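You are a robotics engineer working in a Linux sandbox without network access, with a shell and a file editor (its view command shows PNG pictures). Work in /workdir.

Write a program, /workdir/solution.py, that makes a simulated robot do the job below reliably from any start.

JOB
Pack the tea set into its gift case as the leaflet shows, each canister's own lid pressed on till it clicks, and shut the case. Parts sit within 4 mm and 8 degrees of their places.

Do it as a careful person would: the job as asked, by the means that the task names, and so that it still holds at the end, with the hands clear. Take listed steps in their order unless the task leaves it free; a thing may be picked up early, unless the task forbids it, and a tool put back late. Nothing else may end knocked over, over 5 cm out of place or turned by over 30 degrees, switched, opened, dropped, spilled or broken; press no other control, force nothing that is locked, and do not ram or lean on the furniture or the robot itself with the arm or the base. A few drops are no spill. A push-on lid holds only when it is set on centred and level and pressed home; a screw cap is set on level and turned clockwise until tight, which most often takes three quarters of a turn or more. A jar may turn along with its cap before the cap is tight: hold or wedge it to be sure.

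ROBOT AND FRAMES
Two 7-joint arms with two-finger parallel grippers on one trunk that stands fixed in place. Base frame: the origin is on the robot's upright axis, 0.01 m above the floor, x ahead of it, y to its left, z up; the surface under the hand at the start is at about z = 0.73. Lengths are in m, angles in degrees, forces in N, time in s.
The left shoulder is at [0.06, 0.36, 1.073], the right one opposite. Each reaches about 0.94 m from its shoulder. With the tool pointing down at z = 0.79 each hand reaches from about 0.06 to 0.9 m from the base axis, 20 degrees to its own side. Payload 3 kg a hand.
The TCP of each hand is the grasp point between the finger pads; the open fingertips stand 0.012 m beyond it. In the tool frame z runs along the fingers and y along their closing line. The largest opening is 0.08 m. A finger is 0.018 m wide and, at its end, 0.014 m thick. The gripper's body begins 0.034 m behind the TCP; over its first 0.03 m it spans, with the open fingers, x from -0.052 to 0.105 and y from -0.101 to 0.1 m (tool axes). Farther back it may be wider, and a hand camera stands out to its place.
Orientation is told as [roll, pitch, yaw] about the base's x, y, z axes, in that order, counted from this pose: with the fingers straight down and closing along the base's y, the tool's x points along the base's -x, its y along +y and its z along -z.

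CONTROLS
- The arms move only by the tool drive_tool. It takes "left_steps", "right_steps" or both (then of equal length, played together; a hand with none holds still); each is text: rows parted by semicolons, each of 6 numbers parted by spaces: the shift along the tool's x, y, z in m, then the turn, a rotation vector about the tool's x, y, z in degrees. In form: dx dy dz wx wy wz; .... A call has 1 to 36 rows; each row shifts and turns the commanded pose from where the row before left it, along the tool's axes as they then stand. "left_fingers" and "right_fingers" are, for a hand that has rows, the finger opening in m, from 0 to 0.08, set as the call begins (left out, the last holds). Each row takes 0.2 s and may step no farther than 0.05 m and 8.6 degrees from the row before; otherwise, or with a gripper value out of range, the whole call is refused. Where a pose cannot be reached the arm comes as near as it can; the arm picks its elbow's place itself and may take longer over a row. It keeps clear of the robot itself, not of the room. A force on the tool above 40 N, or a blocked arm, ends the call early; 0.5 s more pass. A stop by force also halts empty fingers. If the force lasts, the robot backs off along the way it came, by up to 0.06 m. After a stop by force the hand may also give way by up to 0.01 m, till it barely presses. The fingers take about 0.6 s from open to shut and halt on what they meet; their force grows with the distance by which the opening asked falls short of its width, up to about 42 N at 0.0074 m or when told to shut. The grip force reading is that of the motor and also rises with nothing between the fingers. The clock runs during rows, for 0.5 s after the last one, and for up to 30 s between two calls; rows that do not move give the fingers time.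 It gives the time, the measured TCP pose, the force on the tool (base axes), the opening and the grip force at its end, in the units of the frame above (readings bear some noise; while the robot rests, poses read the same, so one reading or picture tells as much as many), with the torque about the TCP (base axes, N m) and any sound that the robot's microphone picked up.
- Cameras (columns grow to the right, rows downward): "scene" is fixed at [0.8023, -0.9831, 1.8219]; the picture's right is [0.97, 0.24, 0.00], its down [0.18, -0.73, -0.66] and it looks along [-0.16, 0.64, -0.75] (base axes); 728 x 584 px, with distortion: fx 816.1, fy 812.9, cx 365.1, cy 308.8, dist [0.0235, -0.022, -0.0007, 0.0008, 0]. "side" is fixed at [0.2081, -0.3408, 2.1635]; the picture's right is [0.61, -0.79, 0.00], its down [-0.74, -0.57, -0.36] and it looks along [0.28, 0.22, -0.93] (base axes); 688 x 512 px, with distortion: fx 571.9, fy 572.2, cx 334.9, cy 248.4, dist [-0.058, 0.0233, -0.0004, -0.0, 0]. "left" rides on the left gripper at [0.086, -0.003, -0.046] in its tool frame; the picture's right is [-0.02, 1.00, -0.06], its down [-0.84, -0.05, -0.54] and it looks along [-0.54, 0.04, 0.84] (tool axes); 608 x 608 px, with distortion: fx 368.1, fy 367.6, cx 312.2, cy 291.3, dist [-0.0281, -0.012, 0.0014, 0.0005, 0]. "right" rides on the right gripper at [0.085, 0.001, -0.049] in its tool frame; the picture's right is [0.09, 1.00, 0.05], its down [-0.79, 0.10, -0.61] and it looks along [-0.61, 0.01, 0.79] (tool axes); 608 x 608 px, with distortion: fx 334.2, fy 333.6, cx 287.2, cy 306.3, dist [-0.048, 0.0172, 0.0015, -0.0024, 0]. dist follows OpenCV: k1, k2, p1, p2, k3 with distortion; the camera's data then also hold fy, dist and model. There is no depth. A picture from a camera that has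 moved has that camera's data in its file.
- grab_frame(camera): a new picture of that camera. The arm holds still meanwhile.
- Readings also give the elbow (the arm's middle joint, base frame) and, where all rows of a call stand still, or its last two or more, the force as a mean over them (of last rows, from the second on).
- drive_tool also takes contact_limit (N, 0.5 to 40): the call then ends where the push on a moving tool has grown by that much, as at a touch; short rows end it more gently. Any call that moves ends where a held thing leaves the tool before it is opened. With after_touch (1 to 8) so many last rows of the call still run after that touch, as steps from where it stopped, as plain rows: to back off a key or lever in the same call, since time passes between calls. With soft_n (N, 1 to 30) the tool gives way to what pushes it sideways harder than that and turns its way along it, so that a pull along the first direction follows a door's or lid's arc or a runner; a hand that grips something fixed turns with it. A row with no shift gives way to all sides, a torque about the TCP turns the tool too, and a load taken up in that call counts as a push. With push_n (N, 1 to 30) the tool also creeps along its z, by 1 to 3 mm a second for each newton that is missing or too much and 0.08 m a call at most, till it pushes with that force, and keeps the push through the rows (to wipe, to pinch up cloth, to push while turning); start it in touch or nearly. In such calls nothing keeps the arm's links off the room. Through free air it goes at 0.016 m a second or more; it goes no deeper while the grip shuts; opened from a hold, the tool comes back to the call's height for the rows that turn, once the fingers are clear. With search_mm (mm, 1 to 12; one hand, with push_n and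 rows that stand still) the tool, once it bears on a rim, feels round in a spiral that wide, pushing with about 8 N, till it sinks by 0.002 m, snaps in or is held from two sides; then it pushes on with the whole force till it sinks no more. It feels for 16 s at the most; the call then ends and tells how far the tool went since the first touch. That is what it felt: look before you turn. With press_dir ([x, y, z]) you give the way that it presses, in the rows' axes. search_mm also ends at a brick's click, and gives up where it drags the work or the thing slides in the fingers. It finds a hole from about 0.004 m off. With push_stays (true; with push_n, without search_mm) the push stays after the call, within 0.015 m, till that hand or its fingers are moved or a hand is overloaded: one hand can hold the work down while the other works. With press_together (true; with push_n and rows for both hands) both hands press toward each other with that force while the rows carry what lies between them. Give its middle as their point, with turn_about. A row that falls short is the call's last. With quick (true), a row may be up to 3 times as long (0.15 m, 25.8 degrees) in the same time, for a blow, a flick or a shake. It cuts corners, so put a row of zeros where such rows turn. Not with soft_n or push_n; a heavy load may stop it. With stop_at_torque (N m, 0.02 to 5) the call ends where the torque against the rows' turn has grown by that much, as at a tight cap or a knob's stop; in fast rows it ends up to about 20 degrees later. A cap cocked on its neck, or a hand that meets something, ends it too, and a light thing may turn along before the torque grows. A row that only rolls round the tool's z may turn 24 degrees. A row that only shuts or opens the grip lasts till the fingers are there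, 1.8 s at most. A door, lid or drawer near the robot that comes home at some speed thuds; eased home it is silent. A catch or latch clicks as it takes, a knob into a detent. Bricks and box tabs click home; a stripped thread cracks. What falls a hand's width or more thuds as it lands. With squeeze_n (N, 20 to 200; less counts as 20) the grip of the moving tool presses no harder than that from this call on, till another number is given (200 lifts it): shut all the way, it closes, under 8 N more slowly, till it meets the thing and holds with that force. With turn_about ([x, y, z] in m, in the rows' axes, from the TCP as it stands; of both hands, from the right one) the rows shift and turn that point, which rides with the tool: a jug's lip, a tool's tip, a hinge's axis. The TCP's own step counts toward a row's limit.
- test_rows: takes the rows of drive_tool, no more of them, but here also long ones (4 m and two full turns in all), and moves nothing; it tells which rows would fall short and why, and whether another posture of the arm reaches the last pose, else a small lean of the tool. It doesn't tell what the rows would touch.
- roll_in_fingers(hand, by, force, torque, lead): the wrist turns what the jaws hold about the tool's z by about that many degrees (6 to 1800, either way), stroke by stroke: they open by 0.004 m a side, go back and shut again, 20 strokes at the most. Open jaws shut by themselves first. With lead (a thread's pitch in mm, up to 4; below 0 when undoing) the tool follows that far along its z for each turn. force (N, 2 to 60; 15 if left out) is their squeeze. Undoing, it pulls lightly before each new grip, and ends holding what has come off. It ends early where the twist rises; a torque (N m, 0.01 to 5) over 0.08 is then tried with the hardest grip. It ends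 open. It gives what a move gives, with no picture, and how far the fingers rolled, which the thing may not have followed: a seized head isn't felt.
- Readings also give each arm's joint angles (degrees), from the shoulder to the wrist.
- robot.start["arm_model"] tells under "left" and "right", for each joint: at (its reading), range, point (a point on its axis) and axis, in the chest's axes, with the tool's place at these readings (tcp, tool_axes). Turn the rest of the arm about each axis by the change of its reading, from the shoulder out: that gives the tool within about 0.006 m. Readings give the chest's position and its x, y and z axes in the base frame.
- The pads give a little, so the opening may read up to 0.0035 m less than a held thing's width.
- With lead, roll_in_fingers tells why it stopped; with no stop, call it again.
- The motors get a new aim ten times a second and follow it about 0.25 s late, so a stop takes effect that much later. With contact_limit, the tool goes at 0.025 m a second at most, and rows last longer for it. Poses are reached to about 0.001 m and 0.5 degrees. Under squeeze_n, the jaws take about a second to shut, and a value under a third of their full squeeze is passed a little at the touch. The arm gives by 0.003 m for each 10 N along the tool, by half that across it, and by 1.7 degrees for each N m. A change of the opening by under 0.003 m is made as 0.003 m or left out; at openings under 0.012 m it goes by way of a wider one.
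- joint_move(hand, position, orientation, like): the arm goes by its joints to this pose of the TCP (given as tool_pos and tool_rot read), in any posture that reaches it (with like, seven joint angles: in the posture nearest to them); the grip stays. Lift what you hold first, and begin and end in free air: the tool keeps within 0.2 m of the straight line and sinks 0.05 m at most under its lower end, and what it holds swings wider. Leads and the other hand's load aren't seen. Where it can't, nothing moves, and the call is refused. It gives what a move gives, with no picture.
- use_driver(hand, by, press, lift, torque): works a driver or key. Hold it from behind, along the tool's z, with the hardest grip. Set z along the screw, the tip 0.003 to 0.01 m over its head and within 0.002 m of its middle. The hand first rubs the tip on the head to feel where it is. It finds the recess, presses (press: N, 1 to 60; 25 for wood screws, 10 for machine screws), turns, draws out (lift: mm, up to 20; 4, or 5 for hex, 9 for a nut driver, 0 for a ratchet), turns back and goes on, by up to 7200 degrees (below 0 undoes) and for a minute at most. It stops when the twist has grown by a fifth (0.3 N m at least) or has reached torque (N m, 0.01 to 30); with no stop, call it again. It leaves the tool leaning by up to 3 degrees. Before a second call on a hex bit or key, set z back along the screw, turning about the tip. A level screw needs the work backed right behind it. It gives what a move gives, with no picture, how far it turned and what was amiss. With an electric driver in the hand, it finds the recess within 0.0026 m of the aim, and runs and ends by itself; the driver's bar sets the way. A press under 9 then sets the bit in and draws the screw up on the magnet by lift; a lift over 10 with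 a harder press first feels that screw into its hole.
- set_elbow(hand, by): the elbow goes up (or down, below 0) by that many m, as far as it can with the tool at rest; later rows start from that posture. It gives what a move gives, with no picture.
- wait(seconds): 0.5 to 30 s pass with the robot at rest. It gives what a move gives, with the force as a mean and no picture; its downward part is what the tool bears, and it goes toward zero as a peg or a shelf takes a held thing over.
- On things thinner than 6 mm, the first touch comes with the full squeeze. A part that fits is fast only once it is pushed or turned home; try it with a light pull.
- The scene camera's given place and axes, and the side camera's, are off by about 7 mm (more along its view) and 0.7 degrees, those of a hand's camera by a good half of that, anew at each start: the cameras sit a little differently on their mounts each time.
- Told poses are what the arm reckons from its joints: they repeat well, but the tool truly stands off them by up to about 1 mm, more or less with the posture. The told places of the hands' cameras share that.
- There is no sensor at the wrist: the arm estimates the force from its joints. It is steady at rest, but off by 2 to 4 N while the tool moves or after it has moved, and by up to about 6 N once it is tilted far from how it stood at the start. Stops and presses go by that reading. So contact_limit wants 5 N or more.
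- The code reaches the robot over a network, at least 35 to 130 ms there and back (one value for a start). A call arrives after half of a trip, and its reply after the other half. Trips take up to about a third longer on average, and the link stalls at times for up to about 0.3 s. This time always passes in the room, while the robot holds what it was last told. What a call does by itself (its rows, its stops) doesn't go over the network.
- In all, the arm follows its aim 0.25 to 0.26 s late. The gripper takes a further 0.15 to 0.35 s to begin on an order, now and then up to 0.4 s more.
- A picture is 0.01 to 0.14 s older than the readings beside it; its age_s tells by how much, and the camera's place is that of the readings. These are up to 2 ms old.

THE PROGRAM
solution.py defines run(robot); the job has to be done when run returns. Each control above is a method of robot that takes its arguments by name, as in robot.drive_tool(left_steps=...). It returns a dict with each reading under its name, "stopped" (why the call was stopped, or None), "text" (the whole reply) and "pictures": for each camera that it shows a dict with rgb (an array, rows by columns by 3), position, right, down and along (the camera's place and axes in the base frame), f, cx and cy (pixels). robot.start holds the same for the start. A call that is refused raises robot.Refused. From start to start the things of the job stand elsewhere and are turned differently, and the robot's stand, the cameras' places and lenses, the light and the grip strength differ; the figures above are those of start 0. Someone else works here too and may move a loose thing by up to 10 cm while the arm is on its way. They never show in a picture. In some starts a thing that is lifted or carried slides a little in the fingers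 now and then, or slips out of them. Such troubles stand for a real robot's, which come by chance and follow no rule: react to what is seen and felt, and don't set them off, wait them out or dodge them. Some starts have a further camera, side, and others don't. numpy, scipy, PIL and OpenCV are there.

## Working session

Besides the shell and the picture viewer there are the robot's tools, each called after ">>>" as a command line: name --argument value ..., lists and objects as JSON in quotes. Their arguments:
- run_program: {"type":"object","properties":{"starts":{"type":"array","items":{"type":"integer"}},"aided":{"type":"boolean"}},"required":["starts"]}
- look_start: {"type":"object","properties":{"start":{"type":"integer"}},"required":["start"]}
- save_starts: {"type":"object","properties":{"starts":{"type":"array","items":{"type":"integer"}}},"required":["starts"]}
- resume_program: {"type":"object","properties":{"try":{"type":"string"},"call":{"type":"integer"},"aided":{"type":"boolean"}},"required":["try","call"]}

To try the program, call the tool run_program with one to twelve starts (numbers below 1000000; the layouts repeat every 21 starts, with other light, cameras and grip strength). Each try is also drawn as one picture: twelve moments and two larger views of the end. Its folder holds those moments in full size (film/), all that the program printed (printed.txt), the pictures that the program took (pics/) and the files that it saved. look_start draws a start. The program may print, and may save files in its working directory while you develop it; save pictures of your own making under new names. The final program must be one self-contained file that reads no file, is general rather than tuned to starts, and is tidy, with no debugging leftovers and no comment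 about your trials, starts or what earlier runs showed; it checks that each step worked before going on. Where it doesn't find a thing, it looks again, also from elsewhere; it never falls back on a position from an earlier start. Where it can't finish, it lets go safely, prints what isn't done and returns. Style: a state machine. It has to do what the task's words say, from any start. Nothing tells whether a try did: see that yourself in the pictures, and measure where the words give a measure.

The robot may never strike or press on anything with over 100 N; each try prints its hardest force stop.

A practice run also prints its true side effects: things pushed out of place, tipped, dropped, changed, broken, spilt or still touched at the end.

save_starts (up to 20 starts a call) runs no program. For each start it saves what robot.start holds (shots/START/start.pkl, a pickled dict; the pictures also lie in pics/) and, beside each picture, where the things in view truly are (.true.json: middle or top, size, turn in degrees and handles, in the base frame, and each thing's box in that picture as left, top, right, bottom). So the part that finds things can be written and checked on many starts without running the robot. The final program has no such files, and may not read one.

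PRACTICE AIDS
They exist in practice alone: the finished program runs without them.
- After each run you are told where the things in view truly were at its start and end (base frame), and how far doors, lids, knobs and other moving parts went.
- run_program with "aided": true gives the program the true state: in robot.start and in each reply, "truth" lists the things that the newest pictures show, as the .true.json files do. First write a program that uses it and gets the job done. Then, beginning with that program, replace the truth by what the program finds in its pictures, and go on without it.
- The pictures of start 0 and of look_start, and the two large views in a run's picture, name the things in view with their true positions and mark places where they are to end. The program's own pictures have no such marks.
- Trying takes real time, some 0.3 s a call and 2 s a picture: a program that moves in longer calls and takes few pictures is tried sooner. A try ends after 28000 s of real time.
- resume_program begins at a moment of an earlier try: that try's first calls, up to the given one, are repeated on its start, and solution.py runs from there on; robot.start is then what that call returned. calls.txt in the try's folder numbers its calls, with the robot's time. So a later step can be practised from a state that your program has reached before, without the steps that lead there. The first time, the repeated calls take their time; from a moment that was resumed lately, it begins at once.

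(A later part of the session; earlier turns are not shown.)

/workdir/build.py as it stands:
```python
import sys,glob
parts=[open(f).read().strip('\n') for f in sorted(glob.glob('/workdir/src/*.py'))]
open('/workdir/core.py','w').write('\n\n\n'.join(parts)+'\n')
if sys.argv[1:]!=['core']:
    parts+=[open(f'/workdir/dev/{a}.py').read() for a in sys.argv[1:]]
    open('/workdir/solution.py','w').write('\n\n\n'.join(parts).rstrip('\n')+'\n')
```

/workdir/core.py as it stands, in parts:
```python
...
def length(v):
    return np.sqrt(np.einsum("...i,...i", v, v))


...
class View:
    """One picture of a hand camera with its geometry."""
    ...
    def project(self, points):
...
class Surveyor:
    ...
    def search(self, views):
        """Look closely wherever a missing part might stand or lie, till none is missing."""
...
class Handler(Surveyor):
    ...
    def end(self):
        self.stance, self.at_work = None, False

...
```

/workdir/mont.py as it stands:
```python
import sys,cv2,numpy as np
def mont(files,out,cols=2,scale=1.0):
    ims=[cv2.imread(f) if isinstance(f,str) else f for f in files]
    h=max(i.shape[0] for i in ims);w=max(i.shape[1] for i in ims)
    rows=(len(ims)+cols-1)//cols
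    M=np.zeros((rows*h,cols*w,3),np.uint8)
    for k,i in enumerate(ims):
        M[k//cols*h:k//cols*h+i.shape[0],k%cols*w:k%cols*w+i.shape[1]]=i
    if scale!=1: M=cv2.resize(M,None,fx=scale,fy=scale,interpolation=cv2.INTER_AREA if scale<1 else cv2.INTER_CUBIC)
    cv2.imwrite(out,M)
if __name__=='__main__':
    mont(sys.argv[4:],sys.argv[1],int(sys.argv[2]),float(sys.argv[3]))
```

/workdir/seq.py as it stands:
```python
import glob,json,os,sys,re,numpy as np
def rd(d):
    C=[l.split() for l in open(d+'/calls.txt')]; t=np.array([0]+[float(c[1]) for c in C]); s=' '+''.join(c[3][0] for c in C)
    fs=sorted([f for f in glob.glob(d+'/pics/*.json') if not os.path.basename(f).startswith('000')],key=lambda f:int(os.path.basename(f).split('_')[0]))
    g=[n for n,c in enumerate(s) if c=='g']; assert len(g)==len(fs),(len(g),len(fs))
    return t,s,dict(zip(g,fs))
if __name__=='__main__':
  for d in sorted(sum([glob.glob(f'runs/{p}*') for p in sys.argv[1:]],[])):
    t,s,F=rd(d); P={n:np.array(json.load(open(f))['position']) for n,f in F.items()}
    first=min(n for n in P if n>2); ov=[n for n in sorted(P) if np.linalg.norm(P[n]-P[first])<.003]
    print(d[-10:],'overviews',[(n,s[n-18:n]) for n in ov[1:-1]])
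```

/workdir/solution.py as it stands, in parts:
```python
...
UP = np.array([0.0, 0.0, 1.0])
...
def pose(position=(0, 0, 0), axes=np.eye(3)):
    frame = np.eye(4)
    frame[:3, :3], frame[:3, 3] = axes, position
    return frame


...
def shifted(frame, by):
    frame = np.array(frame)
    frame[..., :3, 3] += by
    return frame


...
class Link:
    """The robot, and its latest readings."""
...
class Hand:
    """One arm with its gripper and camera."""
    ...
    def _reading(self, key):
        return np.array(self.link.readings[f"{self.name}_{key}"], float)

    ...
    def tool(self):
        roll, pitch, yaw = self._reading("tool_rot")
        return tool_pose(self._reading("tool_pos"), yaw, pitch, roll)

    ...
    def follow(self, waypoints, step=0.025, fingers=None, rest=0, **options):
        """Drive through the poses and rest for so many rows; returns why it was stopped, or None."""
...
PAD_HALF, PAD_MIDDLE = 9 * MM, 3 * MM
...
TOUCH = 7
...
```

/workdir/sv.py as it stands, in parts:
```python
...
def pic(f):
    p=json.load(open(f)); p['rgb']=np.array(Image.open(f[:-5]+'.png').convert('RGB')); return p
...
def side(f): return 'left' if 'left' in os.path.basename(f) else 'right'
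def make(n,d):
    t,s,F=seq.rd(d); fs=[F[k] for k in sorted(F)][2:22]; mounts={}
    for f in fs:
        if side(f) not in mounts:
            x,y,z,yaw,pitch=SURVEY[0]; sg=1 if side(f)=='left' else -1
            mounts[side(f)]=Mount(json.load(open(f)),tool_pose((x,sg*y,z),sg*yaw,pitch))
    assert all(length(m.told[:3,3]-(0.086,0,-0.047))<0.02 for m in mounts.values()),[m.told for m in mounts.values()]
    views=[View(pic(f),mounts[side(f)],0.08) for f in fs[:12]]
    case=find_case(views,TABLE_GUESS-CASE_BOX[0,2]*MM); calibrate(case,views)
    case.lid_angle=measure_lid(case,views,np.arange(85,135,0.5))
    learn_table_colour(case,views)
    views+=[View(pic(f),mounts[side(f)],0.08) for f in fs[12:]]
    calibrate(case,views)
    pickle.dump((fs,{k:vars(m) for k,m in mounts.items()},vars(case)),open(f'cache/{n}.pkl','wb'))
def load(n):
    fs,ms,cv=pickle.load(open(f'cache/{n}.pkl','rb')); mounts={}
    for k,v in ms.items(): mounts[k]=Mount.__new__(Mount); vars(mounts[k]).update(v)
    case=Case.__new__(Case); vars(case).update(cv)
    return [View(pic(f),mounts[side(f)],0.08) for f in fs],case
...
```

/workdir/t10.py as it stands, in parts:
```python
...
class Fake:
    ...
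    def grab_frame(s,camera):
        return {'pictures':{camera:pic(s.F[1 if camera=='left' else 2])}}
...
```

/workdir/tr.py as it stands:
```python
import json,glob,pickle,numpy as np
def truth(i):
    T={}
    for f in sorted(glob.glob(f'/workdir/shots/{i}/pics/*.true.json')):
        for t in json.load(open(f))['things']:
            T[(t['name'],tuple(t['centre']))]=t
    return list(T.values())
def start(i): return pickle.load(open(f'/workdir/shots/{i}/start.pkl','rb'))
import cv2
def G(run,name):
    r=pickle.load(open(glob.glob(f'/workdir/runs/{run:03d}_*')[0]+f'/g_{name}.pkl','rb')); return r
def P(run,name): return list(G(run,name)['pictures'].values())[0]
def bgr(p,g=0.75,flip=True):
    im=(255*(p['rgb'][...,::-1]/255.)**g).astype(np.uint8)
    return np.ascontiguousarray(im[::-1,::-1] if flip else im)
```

```bash
cd /workdir; python3 - <<'EOF'
import seq,re,glob,numpy as np
for d in sorted(glob.glob('runs/04[345]_*')):
    t,s,F=seq.rd(d); dt=np.diff(t,prepend=0)
    L=[(m.start(),m.end()) for m in re.finditer(r'gdgd{8,}',s)]
    if '115' in d:
        for a,b in L: print('   ',a,s[a:b],dt[a+3:b].round(1).tolist())
        print('   ',s[L[0][0]-10:]); print([(k,F[k].split('/')[-1]) for k in sorted(F) if k>=L[0][0]][:18])
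    print(d[-8:],[(b-a-3,dt[a+7:a+9].round(1).tolist()) for a,b in L])
EOF
cat dev/log.py | head -90
```

```text
start100 [(8, [2.2, 2.2]), (8, [2.2, 2.2]), (8, [2.2, 2.2])]
start102 [(8, [2.0, 2.2]), (8, [2.0, 2.2]), (8, [2.3, 2.2])]
_start95 [(8, [2.2, 2.2]), (8, [2.2, 2.2]), (8, [2.2, 2.2])]
_start98 [(8, [2.2, 2.1]), (8, [2.0, 2.1]), (9, [1.5, 2.1])]
_start99 [(8, [2.1, 2.2]), (8, [2.1, 2.4]), (8, [2.3, 2.2])]
start103 [(8, [2.4, 2.2]), (8, [2.2, 2.2]), (8, [2.1, 2.2])]
start104 [(8, [2.3, 2.2]), (8, [2.1, 2.2]), (8, [2.0, 2.3])]
start105 [(8, [2.2, 2.2]), (8, [2.2, 2.3]), (8, [2.2, 2.2])]
start106 [(8, [2.3, 2.2]), (8, [1.9, 2.2]), (8, [2.4, 2.2])]
start107 [(8, [2.2, 2.2]), (8, [2.2, 2.2]), (8, [2.2, 2.2])]
start108 [(8, [2.3, 1.2]), (8, [1.9, 2.2]), (8, [2.2, 2.2])]
start109 [(8, [2.2, 2.1]), (8, [2.1, 2.1]), (8, [2.1, 2.1])]
start110 [(8, [2.3, 2.2]), (8, [2.2, 2.2]), (8, [2.4, 2.2])]
start111 [(8, [2.1, 2.2]), (8, [2.3, 2.1]), (8, [1.9, 2.2])]
start112 [(8, [2.2, 2.2]), (8, [2.2, 2.2]), (8, [2.2, 2.1])]
start113 [(8, [2.1, 2.2]), (8, [2.0, 2.1]), (8, [2.2, 2.2])]
start114 [(8, [2.3, 2.2]), (8, [2.1, 2.2]), (8, [2.2, 2.2])]
    499 gdgdddddddd [4.4, 1.7, 1.6, 1.5, 1.9, 2.2, 0.9, 1.2]
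    529 gdgdddddddd [4.3, 1.7, 1.6, 1.5, 2.2, 2.1, 1.0, 1.1]
    579 gdgdddddddd [4.4, 1.3, 1.6, 1.5, 2.2, 2.1, 1.1, 1.1]
    gjgdgdddjjgdgddddddddjjgjgjgjjgjjgdgdddjgdgddddddddjgjgjgjjgjjjjgdgdddjjjddddgjjjjgdgdddjjgdgddddddddjgjgjgjjgjjjjgjjjjdddddddddjjjgjgjgjgjgjgjjgjgjgjgjgjgj
[(499, '550_right.json'), (501, '552_right.json'), (512, '564_right.json'), (514, '566_right.json'), (516, '568_right.json'), (519, '571_right.json'), (522, '574_right.json'), (524, '576_right.json'), (529, '581_right.json'), (531, '583_right.json'), (541, '594_right.json'), (543, '596_right.json'), (545, '598_right.json'), (548, '601_right.json'), (553, '606_left.json'), (555, '608_left.json'), (566, '620_left.json'), (571, '625_right.json')]
start115 [(8, [1.9, 2.2]), (8, [2.2, 2.1]), (8, [2.2, 2.1])]
start117 [(8, [2.1, 2.3]), (8, [2.2, 2.2]), (8, [2.2, 2.2])]
start118 [(8, [2.0, 2.1]), (8, [2.1, 2.2]), (8, [2.1, 2.2])]
start122 [(8, [2.3, 2.2]), (8, [2.1, 2.3]), (8, [2.2, 2.2])]
import sys as _sys, time as _t
np.set_printoptions(precision=1,suppress=True,linewidth=200)
_F=open('out.txt','w'); _W=[None]
def note(*a):
    w=_W[0]; n=getattr(w.link.robot,'n',0) if w else 0
    print(n,*[round(float(x),2) if isinstance(x,(float,np.floating)) else x for x in a],file=_F,flush=True)
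def _wrap(cls,name,before=None,after=None):
    f=getattr(cls,name) if cls else globals()[name]
    def g(*a,**k):
        c=before(*a,**k) if before else None
        r=f(*a,**k)
        if after: after(r,c,_sys._getframe(1).f_code.co_name,*a,**k)
        return r
    g.__name__=name
    setattr(cls,name,g) if cls else globals().__setitem__(name,g)
_wrap(Surveyor,'__init__',after=lambda r,c,fr,s,*a:_W.__setitem__(0,s))
for _n,_f in list(vars(Packer).items()):
    if callable(_f) and _f.__code__.co_argcount==1 and _n not in('run','loaded_hand','choose'):
        _wrap(Packer,_n,before=lambda s,_n=_n:note('==',_n,'t=%.0f cpu=%.0f'%(s.link.readings['time'],_t.process_time())))
def _st(st): return '%s lean %.0f cost %.1f'%(st.hand.name,np.degrees(np.arcsin(st.poses[0][2,0])),st.cost)
_wrap(Handler,'pick',before=lambda s,p,st:note('PICK',p,p.foot*1e3,_st(st)))
_wrap(Handler,'insert',before=lambda s,st,*a:note('INSERT',_st(st)))
_wrap(Handler,'set_down',before=lambda s,st,*a:note('SETDOWN',st.poses[0][:3,3]*1e3,_st(st)))
_wrap(Handler,'sight',after=lambda r,c,fr,s,p,v,*a:note(' sight',p,outline_scores(r,[v],s.scene.without(p).hides)[0],(r.middle-p.middle)*1e3,*(_tr(r) or ())[1:]))
def _fo(r,c,fr,p,views,hid,free,axes=np.eye(3),*a,**k):
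    if fr not in('standing_candidates','turn_teapot','fit_freely','still_shows','<listcomp>','<genexpr>') and not fr.startswith('_'): note(' fit',fr,p,r,(p.at(UP*p.shape.height*.7)-to_world(c,UP*p.shape.height*.7*p.mm))@axes*1e3,np.degrees(rotvec(p.frame[:3,:3]@c[:3,:3].T))@axes)
_wrap(None,'fit_outline',before=lambda p,*a,**k:p.frame,after=_fo)
_wrap(None,'refit_case',after=lambda r,c,fr,case,*a:note(' case',None if r is None else (r-case.frame)[:3,3]*1e3,None if r is None else gap(r,case.frame)[1]))
_wrap(None,'calibrate',before=lambda case,*a:case.state.copy(),after=lambda r,c,fr,case,views,*a:note(' calib',len(views),r,case.state*1e3,(case.state-c)*1e3,[h.mount.correction*1e3 for h in _W[0].hands]))
def _call(r,c,fr,s,control,**k):
    R=s.readings
    if (r and 'as much as was asked' not in r) or R.get('heard'): note(' !',control,'stopped:',r,'heard:',R.get('heard'))
    for h in _W[0].hands if _W[0] else []:
        if h.load and R.get('truth'):
            p=h.load.moved(h.tool@h.load.frame); m=p.at(UP*p.shape.height/2)
            T=[t for t in R['truth'] if {'canister':'tea canister','lid':'canister lid'}.get(p.kind,p.kind) in t['name'] and (p.colour or '') in t['name']]
            if T:
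                t=min(T,key=lambda t:length(t['centre']-m)); d=(t['centre']-m)@h.tool[:3,:3]*1e3
                if length(d)>3.5 or abs(t['tilt']-p.tilt)>6.5: note(' ~SLID',control,p,d,'tilt',t['tilt'],'vs',p.tilt)
    if 'search_mm' in k: note('searched',R['text'].split(']]')[-1].strip())
    if 'squeeze_n' in k: note(' grip',[R[h+'_opening']*1e3 for h in('left','right') if h+'_steps' in k][0])
_wrap(Link,'call',after=_call)
_wrap(Surveyor,'find_parts',after=lambda r,c,fr,s,views:note('STOCK',len(s.scene.parts),'views',len(views),[(t['name'],t['centre'],t['tilt']) for t in s.link.readings.get('truth',[]) if t['tilt']>5 or t['centre'][2]<.7]))
def _tr(p):
    T=[t for t in _W[0].link.readings.get('truth') or [] if {'canister':'tea canister','lid':'canister lid'}.get(p.kind,p.kind) in t['name']]
    t=min(T,key=lambda t:length(t['centre']-p.middle),default=None)
    return t and (t['name'],(t['centre']-p.middle)*1e3,t['tilt'])
_wrap(Handler,'lower',after=lambda r,c,fr,s,h,*a:note('depth' if fr=='insert' else ' down',np.array([0,0,r*1e3]),h._reading('ft_force')))
def _ff(r,c,fr,p,views,*a):
    if fr=='sits_right': note('sits',(p.crown-c)*1e3,p,len(views),r,'yaw',wrap(heading(p.frame[:,0])-_W[0].scene.case.yaw),p.tilt)
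_wrap(None,'fit_freely',before=lambda p,*a:p.crown,after=_ff)
_wrap(Surveyor,'identify',before=lambda s,v,pl:lacking(s.scene.parts),after=lambda r,c,fr,s,views,place:note('FALLEN',c,len(views),place*1e3,*([r,r.middle*1e3,'tilt',r.tilt,'ev',Background(views,s.scene.without(r)).evidence(r),*(_tr(r) or ())] if r else [None])))
def _cp(r,c,fr,s,views):
    for p in s.scene.parts:
        t=_tr(p)
        if t and length(t[1])<10 and (p.colour or '') not in t[0]: note('WRONGCOLOUR',p,*t)
_wrap(Packer,'colour_parts',after=_cp)
_wrap(None,'measure_lid',after=lambda r,c,fr,*a:note(' lid' if fr!='check_lid' else 'LID',r))
_wrap(None,'plan_case_move',after=lambda r,c,fr,sc,*a:r and note('MOVE',(r[0][-1]-sc.case.frame)[:2,3]*1e3,gap(r[0][-1],sc.case.frame)[1],len(r[1])))
_wrap(Packer,'recover',before=lambda s:isinstance(s.last_trouble,Trouble) or note('EXC',''.join(__import__('traceback').format_exception(s.last_trouble))[-700:]))
_ti=Trouble.__init__
Trouble.__init__=lambda s,*a:(note('TROUBLE',*a),_ti(s,*a))[1]
SNAP={}
def _snap(r,c,fr,h):
    w=_W[0]; s=w.scene; P=lambda p:p and (p.kind,p.colour,p.frame.copy(),p.packed)
    if s: SNAP[w.link.robot.n]=dict(fr=fr,hand=h.name,told=h.mount.told,corr=h.mount.correction.copy(),tc=h.mount.table_colour,case=s.case.state.copy(),lid=s.case.lid_angle,parts=[P(p) for p in s.parts],load=P(h.load),opening=h.opening,room={k:vars(s.room)[k] for k in('table','frame','half','heights')})
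_wrap(Hand,'look',after=_snap)
_wrap(Room,'__init__',after=lambda r,c,fr,s,*a:setattr(s,'heights',(s.field<0).sum(axis=2)*.02))
```

```bash
cd /workdir && cat > t22.py <<'EOF'
import sv,seq,sys
from core import *
d='runs/045_start115'; n=115
views,case=sv.load(n); mounts={sv.side(f):v.mount for f,v in zip(sv.pickle.load(open(f'cache/{n}.pkl','rb'))[0],views)}
t,s,F=seq.rd(d); out=[]
for k in (501,512,514,516,519,529,591,593):
    v=View(sv.pic(F[k]),mounts[sv.side(F[k])],0.06); c=np.array([.768,-.092,.797]); u=v.project(c); h=v.focal[0]*.07/length(v.eye-c)
    g=np.stack(np.meshgrid(np.linspace(h,-h,340),np.linspace(h,-h,340)),-1)+u
    im=(255*(np.clip(cv2.remap(v.rgb,g.astype(np.float32),None,cv2.INTER_CUBIC),0,255)[...,::-1]/255)**.7).astype(np.uint8).copy(); cv2.putText(im,str(k),(3,20),0,.7,(255,255,255),2); out.append(im)
cv2.imwrite('view/lid115.png',np.vstack([np.hstack(out[:4]),np.hstack(out[4:])]))
EOF
python3 t22.py
```

```text
(no output)
```

View /workdir/view/lid115.png

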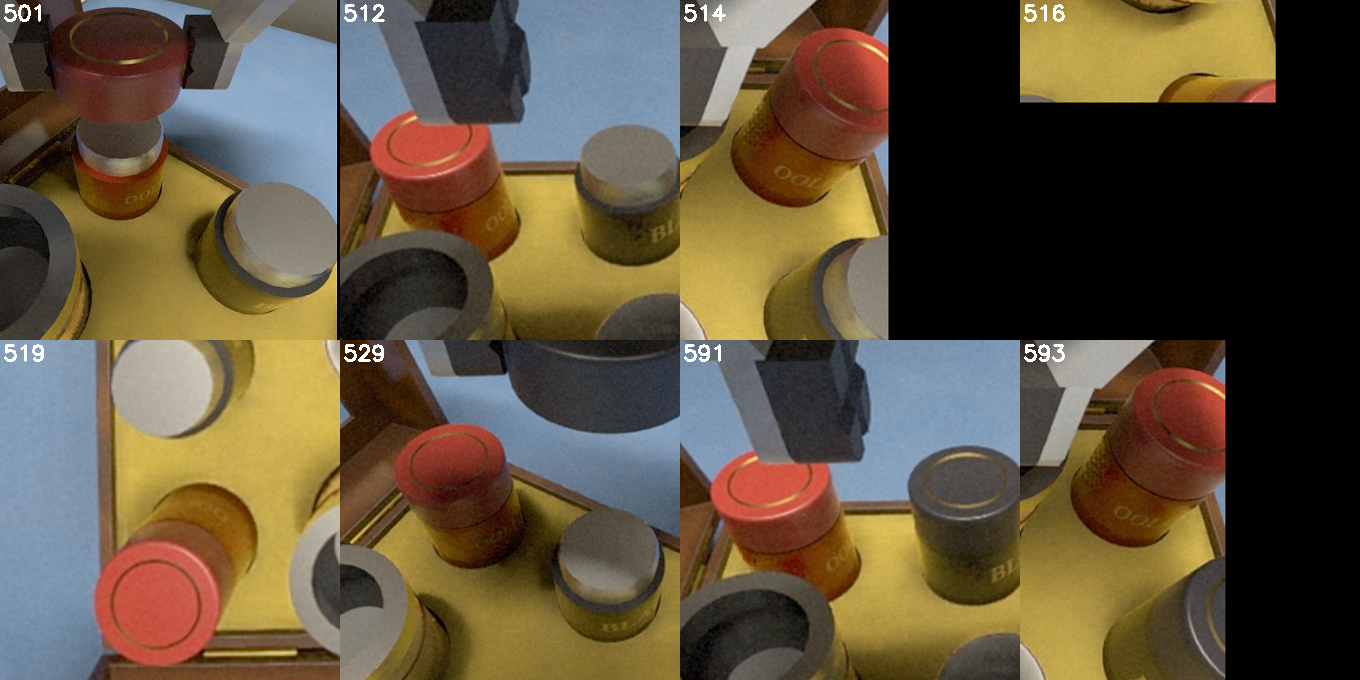

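```bash
cd /workdir; cat > dev/probe.py <<'EOF'
_run=run
def run(robot):
    if robot.start['time']<100: return _run(robot)
    link=Link(robot); h=Hand.__new__(Hand); h.link,h.name,h.load=link,'right',None; h.aim=h.tool
    def show(tag):
        R=link.readings; T=robot.grab_frame(camera='scene').get('truth') or R.get('truth') or []
        print(tag,np.round(h.tool[:3,3],4),np.round(h._reading('ft_force'),1),'heard',R.get('heard'),[(t['name'][4:12],t['centre'][2],t.get('foot_top_z'),t.get('tilt')) for t in T if t['name'].startswith('red')])
    show('start'); print('rot',h._reading('tool_rot'))
    above=h.aim; axes=above[:3,:3]; touching=shifted(above,-0.018*UP)
    edge=-PAD_HALF*np.sign(axes[2,0])*(abs(axes[2,0])>0.05)
    top=touching[:3,3]+axes@(edge,0,PAD_MIDDLE+PAD_HALF); grip=pose(top-0.002*UP,axes)
    h.follow([],fingers=0.055,rest=3); h.follow([shifted(grip,0.02*UP),grip],step=0.005,contact_limit=8)
    h.follow([],fingers=0,rest=1,squeeze_n=30); show('gripped %.4f'%h.opening)
    h.follow([shifted(grip,0.008*UP)],step=0.002); show('lifted')
    h.follow([grip],step=0.002); h.follow([],fingers=0.055,rest=3); h.follow([shifted(grip,0.03*UP),above],step=0.01); show('let go')
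    h.follow([],fingers=0,rest=3)
    h.follow([shifted(touching,-0.002*UP)],step=0.003,contact_limit=TOUCH); show('touch')
    h.follow([],rest=8,push_n=26,press_dir=(-UP@axes).tolist()); show('push')
    h.follow([above],step=0.01); show('end')
EOF
python3 build.py probe; tail -3 solution.py | cut -c1-80
```

```text
    h.follow([shifted(touching,-0.002*UP)],step=0.003,contact_limit=TOUCH); show
    h.follow([],rest=8,push_n=26,press_dir=(-UP@axes).tolist()); show('push')
    h.follow([above],step=0.01); show('end')
```

>>> resume_program --try "runs/045_start115" --call 508 --aided true

```text
start 115: the program ran to its end; ended at 911 s after 18 calls; force stops 0; side effects: set tin lid0 is still touched; picture: runs/046_start115/film.png
truly, at the start (base frame, m): wooden gift case middle [0.811, -0.107, 0.754], turned -1.0 degrees; small clay teapot middle [0.525, 0.091, 0.762], turned -80.0 degrees; small clay lid middle [0.693, 0.124, 0.751], turned 101.0 degrees; green serving beaker middle [0.581, 0.212, 0.765], turned -100.0 degrees; tea strainer middle [0.414, -0.381, 0.752], turned -71.0 degrees; white tasting cup middle [0.776, 0.234, 0.758], turned 14.0 degrees; white tasting cup middle [0.404, -0.096, 0.758], turned 164.0 degrees; white tasting cup middle [0.805, -0.32, 0.758], turned 69.0 degrees; green tasting cup middle [0.668, -0.28, 0.758], turned -161.0 degrees; green tasting cup middle [0.51, -0.011, 0.758], turned 96.0 degrees; green tasting cup middle [0.511, -0.193, 0.758], turned 100.0 degrees; red tea canister middle [0.471, 0.171, 0.767], turned -34.0 degrees; black tea canister middle [0.661, 0.28, 0.767], turned 53.0 degrees; blue tea canister middle [0.6, -0.124, 0.767], turned 112.0 degrees; red canister lid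 middle [0.621, -0.412, 0.746], turned 82.0 degrees; black canister lid middle [0.6, -0.318, 0.746], turned -121.0 degrees
truly, at the end (base frame, m): wooden gift case middle [0.652, -0.106, 0.754], turned -16.0 degrees; small clay teapot middle [0.594, -0.025, 0.772], turned -15.0 degrees; small clay lid middle [0.594, -0.025, 0.801], turned 107.0 degrees; green serving beaker middle [0.705, -0.053, 0.775], turned 44.0 degrees; tea strainer middle [0.705, -0.053, 0.797], turned -120.0 degrees; white tasting cup middle [0.679, -0.127, 0.768], turned 91.0 degrees; white tasting cup middle [0.546, -0.089, 0.768], turned -142.0 degrees; white tasting cup middle [0.612, -0.108, 0.768], turned 73.0 degrees; green tasting cup middle [0.593, -0.17, 0.768], turned 61.0 degrees; green tasting cup middle [0.661, -0.189, 0.768], turned 101.0 degrees; green tasting cup middle [0.53, -0.152, 0.768], turned 48.0 degrees; red tea canister middle [0.776, -0.066, 0.777], turned -99.0 degrees; black tea canister middle [0.755, -0.135, 0.777], turned -123.0 degrees; blue tea canister middle [0.737, -0.203, 0.777], turned 97.0 degrees; red canister lid middle [0.775, -0.066, 0.805], turned 118.0 degrees; black canister lid middle [0.6, -0.318, 0.746], turned -121.0 degrees
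start [ 0.7737 -0.0675  0.8253] [-1.6 -2.2  3.2] heard snap [('tea cani', 0.777, [0.748, 0.806], 0), ('canister', 0.805, [0.797, 0.813], 0)]
rot [ 0.2  0.  24.4]
gripped 0.0429 [ 0.7738 -0.0673  0.7936] [-0.1 -0.8  1.6] heard None [('tea cani', 0.777, [0.748, 0.806], 0), ('canister', 0.805, [0.797, 0.813], 0)]
lifted [ 0.7736 -0.0672  0.8017] [-0.1 -1.2  0.1] heard None [('tea cani', 0.785, [0.756, 0.814], 0), ('canister', 0.813, [0.805, 0.821], 0)]
let go [ 0.7739 -0.0676  0.8261] [-0.6 -0.5  2.6] heard None [('tea cani', 0.777, [0.748, 0.806], 0), ('canister', 0.805, [0.797, 0.813], 0)]
touch [ 0.774  -0.0674  0.8252] [-1.6 -0.7  3. ] heard None [('tea cani', 0.777, [0.748, 0.806], 0), ('canister', 0.805, [0.797, 0.813], 0)]
push [ 0.7749 -0.0671  0.8248] [-10.   -5.8  26.6] heard None [('tea cani', 0.777, [0.748, 0.806], 0), ('canister', 0.805, [0.797, 0.813], 0)]
end [ 0.7749 -0.0672  0.8247] [-5.  -2.6 23.8] heard None [('tea cani', 0.777, [0.748, 0.806], 0), ('canister', 0.805, [0.797, 0.813], 0)]
```

```bash
cd /workdir && python3 build.py && md5sum solution.py
```

```text
4a8a4ac9db29abc50f69beec49c75fb6  solution.py
```

```bash
cd /workdir; cat > dev/probe.py <<'EOF'
_run=run
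def run(robot):
    if robot.start['time']<100: return _run(robot)
    link=Link(robot); h=Hand.__new__(Hand); h.link,h.name,h.load=link,'right',None; h.aim=h.tool
    def show(tag):
        R=link.readings; T=robot.grab_frame(camera='scene').get('truth') or R.get('truth') or []
        print(tag,np.round(h.tool[:3,3],4),np.round(h._reading('ft_force'),1),'heard',R.get('heard'),[(t['name'][4:],t.get('foot_top_z')) for t in T if t['name'].startswith('red')])
    start=h.aim; grip=shifted(start,-0.011*UP)
    h.follow([shifted(start,0.01*UP)]); h.follow([],fingers=0.055,rest=3); h.follow([grip],step=0.005)
    h.follow([],fingers=0,rest=1,squeeze_n=30); show('gripped %.4f'%h.opening)
    h.follow([shifted(grip,0.014*UP)],step=0.002,rest=5); show('lifted')
    h.follow([grip],step=0.002); h.follow([],fingers=0.055,rest=3); h.follow([shifted(grip,0.05*UP)],step=0.01); show('let go')
EOF
python3 build.py probe
```

```text
(no output)
```

>>> resume_program --try "runs/045_start115" --call 508 --aided true

```text
start 115: the program ran to its end; ended at 908 s after 11 calls; force stops 0; side effects: none; picture: runs/047_start115/film.png
truly, at the start (base frame, m): wooden gift case middle [0.811, -0.107, 0.754], turned -1.0 degrees; small clay teapot middle [0.525, 0.091, 0.762], turned -80.0 degrees; small clay lid middle [0.693, 0.124, 0.751], turned 101.0 degrees; green serving beaker middle [0.581, 0.212, 0.765], turned -100.0 degrees; tea strainer middle [0.414, -0.381, 0.752], turned -71.0 degrees; white tasting cup middle [0.776, 0.234, 0.758], turned 14.0 degrees; white tasting cup middle [0.404, -0.096, 0.758], turned 164.0 degrees; white tasting cup middle [0.805, -0.32, 0.758], turned 69.0 degrees; green tasting cup middle [0.668, -0.28, 0.758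], turned -161.0 degrees; green tasting cup middle [0.51, -0.011, 0.758], turned 96.0 degrees; green tasting cup middle [0.511, -0.193, 0.758], turned 100.0 degrees; red tea canister middle [0.471, 0.171, 0.767], turned -34.0 degrees; black tea canister middle [0.661, 0.28, 0.767], turned 53.0 degrees; blue tea canister middle [0.6, -0.124, 0.767], turned 112.0 degrees; red canister lid middle [0.621, -0.412, 0.746], turned 82.0 degrees; black canister lid middle [0.6, -0.318, 0.746], turned -121.0 degrees
truly, at the end (base frame, m): wooden gift case middle [0.651, -0.106, 0.754], turned -16.0 degrees; small clay teapot middle [0.593, -0.025, 0.772], turned -15.0 degrees; small clay lid middle [0.593, -0.025, 0.801], turned 107.0 degrees; green serving beaker middle [0.704, -0.053, 0.775], turned 44.0 degrees; tea strainer middle [0.704, -0.053, 0.797], turned -120.0 degrees; white tasting cup middle [0.678, -0.127, 0.768], turned 91.0 degrees; white tasting cup middle [0.546, -0.089, 0.768], turned -142.0 degrees; white tasting cup middle [0.612, -0.108, 0.768], turned 73.0 degrees; green tasting cup middle [0.592, -0.171, 0.768], turned 61.0 degrees; green tasting cup middle [0.66, -0.189, 0.768], turned 101.0 degrees; green tasting cup middle [0.529, -0.153, 0.768], turned 48.0 degrees; red tea canister middle [0.775, -0.067, 0.777], turned -100.0 degrees; black tea canister middle [0.755, -0.135, 0.777], turned -123.0 degrees; blue tea canister middle [0.736, -0.203, 0.777], turned 97.0 degrees; red canister lid middle [0.775, -0.067, 0.805], turned 117.0 degrees; black canister lid middle [0.6, -0.318, 0.746], turned -121.0 degrees
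gripped 0.0419 [ 0.7741 -0.0672  0.8151] [-0.3 -3.   1.8] heard None [('tea canister', [0.748, 0.806]), ('canister lid', [0.797, 0.813])]
lifted [ 0.7738 -0.0675  0.8284] [ 0.5 -1.9  0.2] heard None [('tea canister', [0.762, 0.819]), ('canister lid', [0.81, 0.826])]
let go [ 0.774  -0.0682  0.865 ] [-1.8 -1.3  2.7] heard None [('tea canister', [0.748, 0.806]), ('canister lid', [0.797, 0.813])]
```

```bash
cd /workdir && python3 build.py && md5sum solution.py; python3 - <<'EOF'
from ld import *
import glob
np.set_printoptions(precision=1,suppress=True,linewidth=200)
for d in sorted(glob.glob('runs/02[027]_*')):
    log=load(d[5:]); out=[]
    for n,(c,k,r) in enumerate(log):
        if isinstance(k,dict) and 'push_n' in k and 'search_mm' not in k:
            h='left' if 'left_steps' in k else 'right'; z=lambda m:log[m][2][h+'_tool_pos'][2]*1e3
            out.append('%dN F%.0f/%.0f dz %.1f up %.1f %s|%s'%(k['push_n'],r[h+'_ft_force'][2],np.linalg.norm(r[h+'_ft_force']),z(n)-z(n-1),z(n+1)-z(n-1),r.get('heard') or '',log[n+1][2].get('heard') or ''))
    print(d[-2:],' ; '.join(out))
EOF
```

```text
4a8a4ac9db29abc50f69beec49c75fb6  solution.py
43 26N F26/27 dz -1.7 up 4.0 snap| ; 26N F26/27 dz -1.1 up 5.5 snap| ; 26N F26/28 dz -1.5 up 3.5 snap|
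44 26N F27/29 dz -1.0 up 4.3 snap| ; 26N F26/28 dz -1.2 up 3.1 snap| ; 26N F27/28 dz -1.4 up 4.7 snap|
45 26N F27/27 dz -1.5 up 7.6 snap| ; 26N F26/27 dz -1.5 up 2.4 snap| ; 26N F26/27 dz -1.4 up 2.5 snap|
46 26N F25/26 dz -1.3 up 6.7 snap| ; 26N F25/26 dz -1.2 up 5.8 snap| ; 26N F26/28 dz -1.2 up 4.9 snap|
47 26N F25/26 dz -1.3 up 1.6 snap| ; 26N F26/28 dz -1.3 up 3.7 snap| ; 26N F24/26 dz -1.3 up 3.8 snap|
48 26N F26/27 dz -1.4 up 6.8 snap| ; 26N F26/27 dz -0.9 up 6.0 snap| ; 26N F24/24 dz -1.0 up 5.1 snap|
49 26N F26/27 dz -1.5 up 3.8 snap| ; 26N F27/28 dz -1.3 up 5.2 snap| ; 26N F27/28 dz -1.4 up 6.4 snap|
50 26N F26/27 dz -1.6 up 4.8 snap| ; 26N F26/27 dz -1.5 up 5.8 snap| ; 26N F27/28 dz -1.8 up 6.2 snap|
51 26N F25/26 dz -1.5 up 3.1 snap| ; 26N F26/27 dz -1.8 up 1.1 snap| ; 26N F25/27 dz -1.5 up -0.1 snap|
52 26N F27/29 dz -1.5 up -0.2 snap| ; 26N F25/27 dz -1.5 up 1.0 snap| ; 26N F26/26 dz -2.0 up -0.8 snap|
53 26N F26/27 dz -1.8 up 3.7 snap| ; 26N F26/27 dz -1.3 up 2.7 snap| ; 26N F26/27 dz -1.3 up 3.6 snap|
54 26N F28/29 dz -1.7 up 5.4 snap| ; 26N F26/27 dz -0.6 up 5.1 | ; 26N F27/27 dz -1.8 up 4.7 snap|
66 26N F27/28 dz -1.7 up 5.8 snap| ; 26N F25/26 dz -1.3 up 1.3 snap| ; 26N F26/28 dz -1.3 up 0.4 snap|
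67 26N F25/26 dz -1.3 up 7.8 snap| ; 26N F24/26 dz -1.4 up 7.1 snap| ; 26N F25/26 dz -1.1 up 5.6 snap|
68 26N F24/25 dz -1.4 up 0.3 snap| ; 26N F25/26 dz -1.6 up 3.5 snap| ; 26N F24/25 dz -1.3 up 2.8 snap|
69 26N F23/23 dz -1.4 up 7.0 snap| ; 26N F25/26 dz -1.4 up 6.1 snap| ; 26N F24/25 dz -1.2 up 5.3 snap|
70 26N F25/26 dz -1.4 up 3.1 snap| ; 26N F26/27 dz -1.7 up 4.3 snap| ; 26N F25/25 dz -1.0 up 5.4 snap|
71 26N F27/29 dz -1.3 up 3.6 snap| ; 26N F26/26 dz -1.2 up 3.6 snap| ; 26N F25/26 dz -1.7 up 3.9 snap|
```

```bash
cd /workdir; python3 - <<'EOF'
import seq,cv2,numpy as np
out=[]
def add(tag,f):
    im=cv2.resize(cv2.imread(f[:-4]+'png'),(380,380),interpolation=cv2.INTER_AREA)[::-1,::-1]; im=(255*(im/255)**.75).astype(np.uint8).copy(); cv2.putText(im,tag,(3,372),0,.6,(255,255,255),2); out.append(im)
t,s,F=seq.rd('runs/045_start114'); ks=[k for k in sorted(F) if k<413][-2:]
for k in ks: add(f'114:{k}',F[k])
import re
m=re.search('gdgddd',s[413:]); add(f'114:{413+m.start()} retry',F[413+m.start()]); add(f'114:{415+m.start()} retry',F[415+m.start()])
for n,ov in ((112,128),(117,134)):
    t,s,F=seq.rd(f'runs/045_start{n}'); K=sorted(F)
    add(f'{n} first',F[K[2+5]]); add(f'{n} after alarm',F[K[K.index(ov)+5]])
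cv2.imwrite('view/setbacks.png',np.vstack([np.hstack(out[:4]),np.hstack(out[4:])]))
EOF
```

```text
(no output)
```

View /workdir/view/setbacks.png

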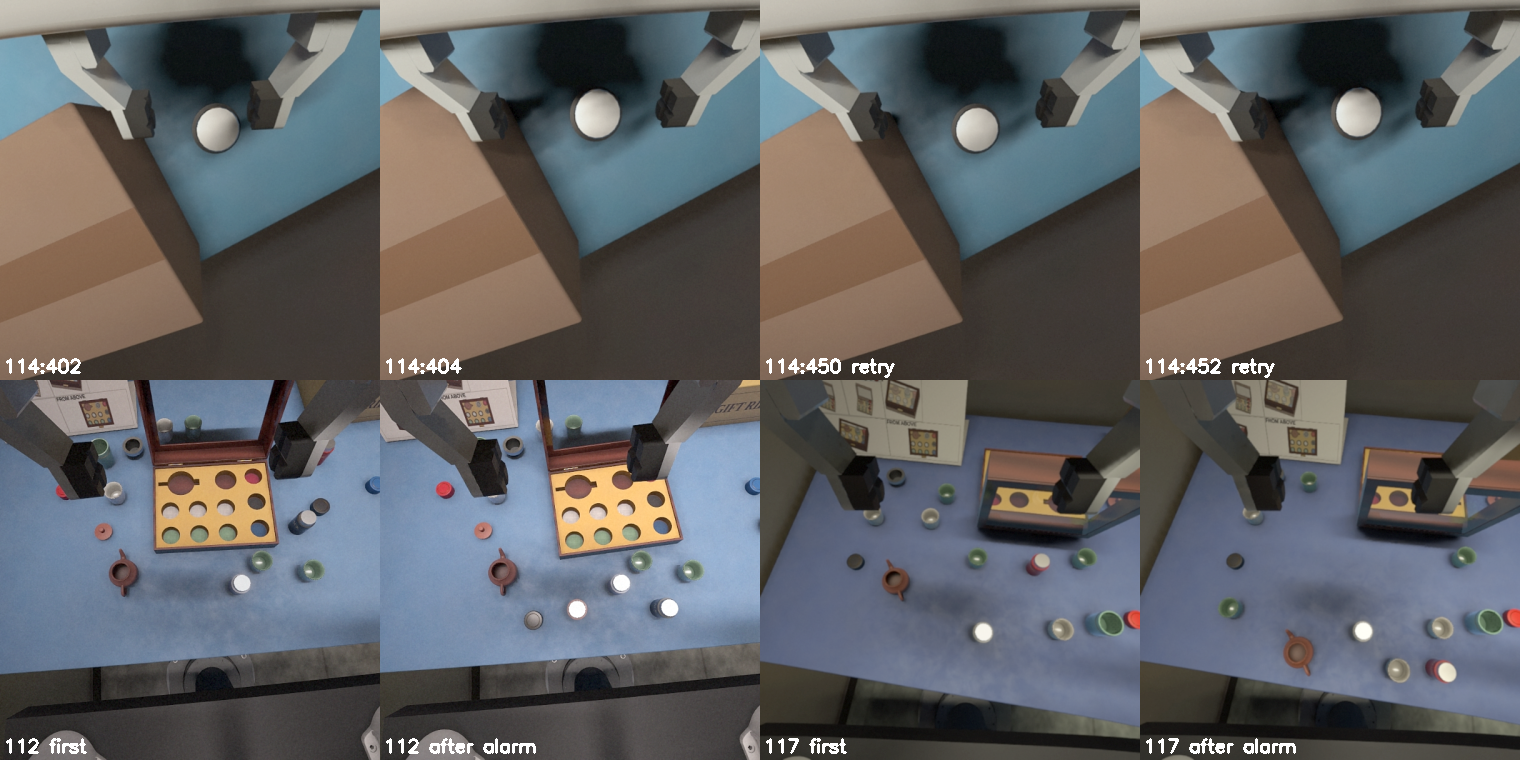

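```bash
cd /workdir && cmp solution.py bak/final_v3.py && cmp solution.py runs/045_start122/solution.py && echo "same as tested"; python3 -m py_compile solution.py && wc -l solution.py; grep -n -E "open\(|pickle|truth|import os|\.load\(|imread|imwrite|TODO|debug|note\(" solution.py; grep -n -E "^(import|from) |print\(" solution.py; grep -n -i -E "#.*\b(start [0-9]|trial run|layout|earlier run)" solution.py
```

```text
same as tested
2654 solution.py
11:import copy
12:import itertools
13:from collections import Counter
15:import cv2
16:import numpy as np
17:from scipy import ndimage
18:from scipy.optimize import least_squares, linear_sum_assignment
19:from scipy.spatial.distance import cdist
20:from scipy.spatial.transform import Rotation
21:from scipy.stats import trim_mean
2384:                print(f"Setback: {trouble}.")
2391:            print(f"Not done: {self.last_trouble}. Not packed: {', '.join(left) or 'nothing'}. The case is not shut.")
```

```bash
cd /workdir && md5sum solution.py bak/final_v3.py && python3 -m py_compile solution.py && echo compiled && wc -l solution.py && grep -nE "open\(|pickle|imwrite|\.save\(|truth" solution.py | head
```

```text
4a8a4ac9db29abc50f69beec49c75fb6  solution.py
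4a8a4ac9db29abc50f69beec49c75fb6  bak/final_v3.py
compiled
2654 solution.py
```

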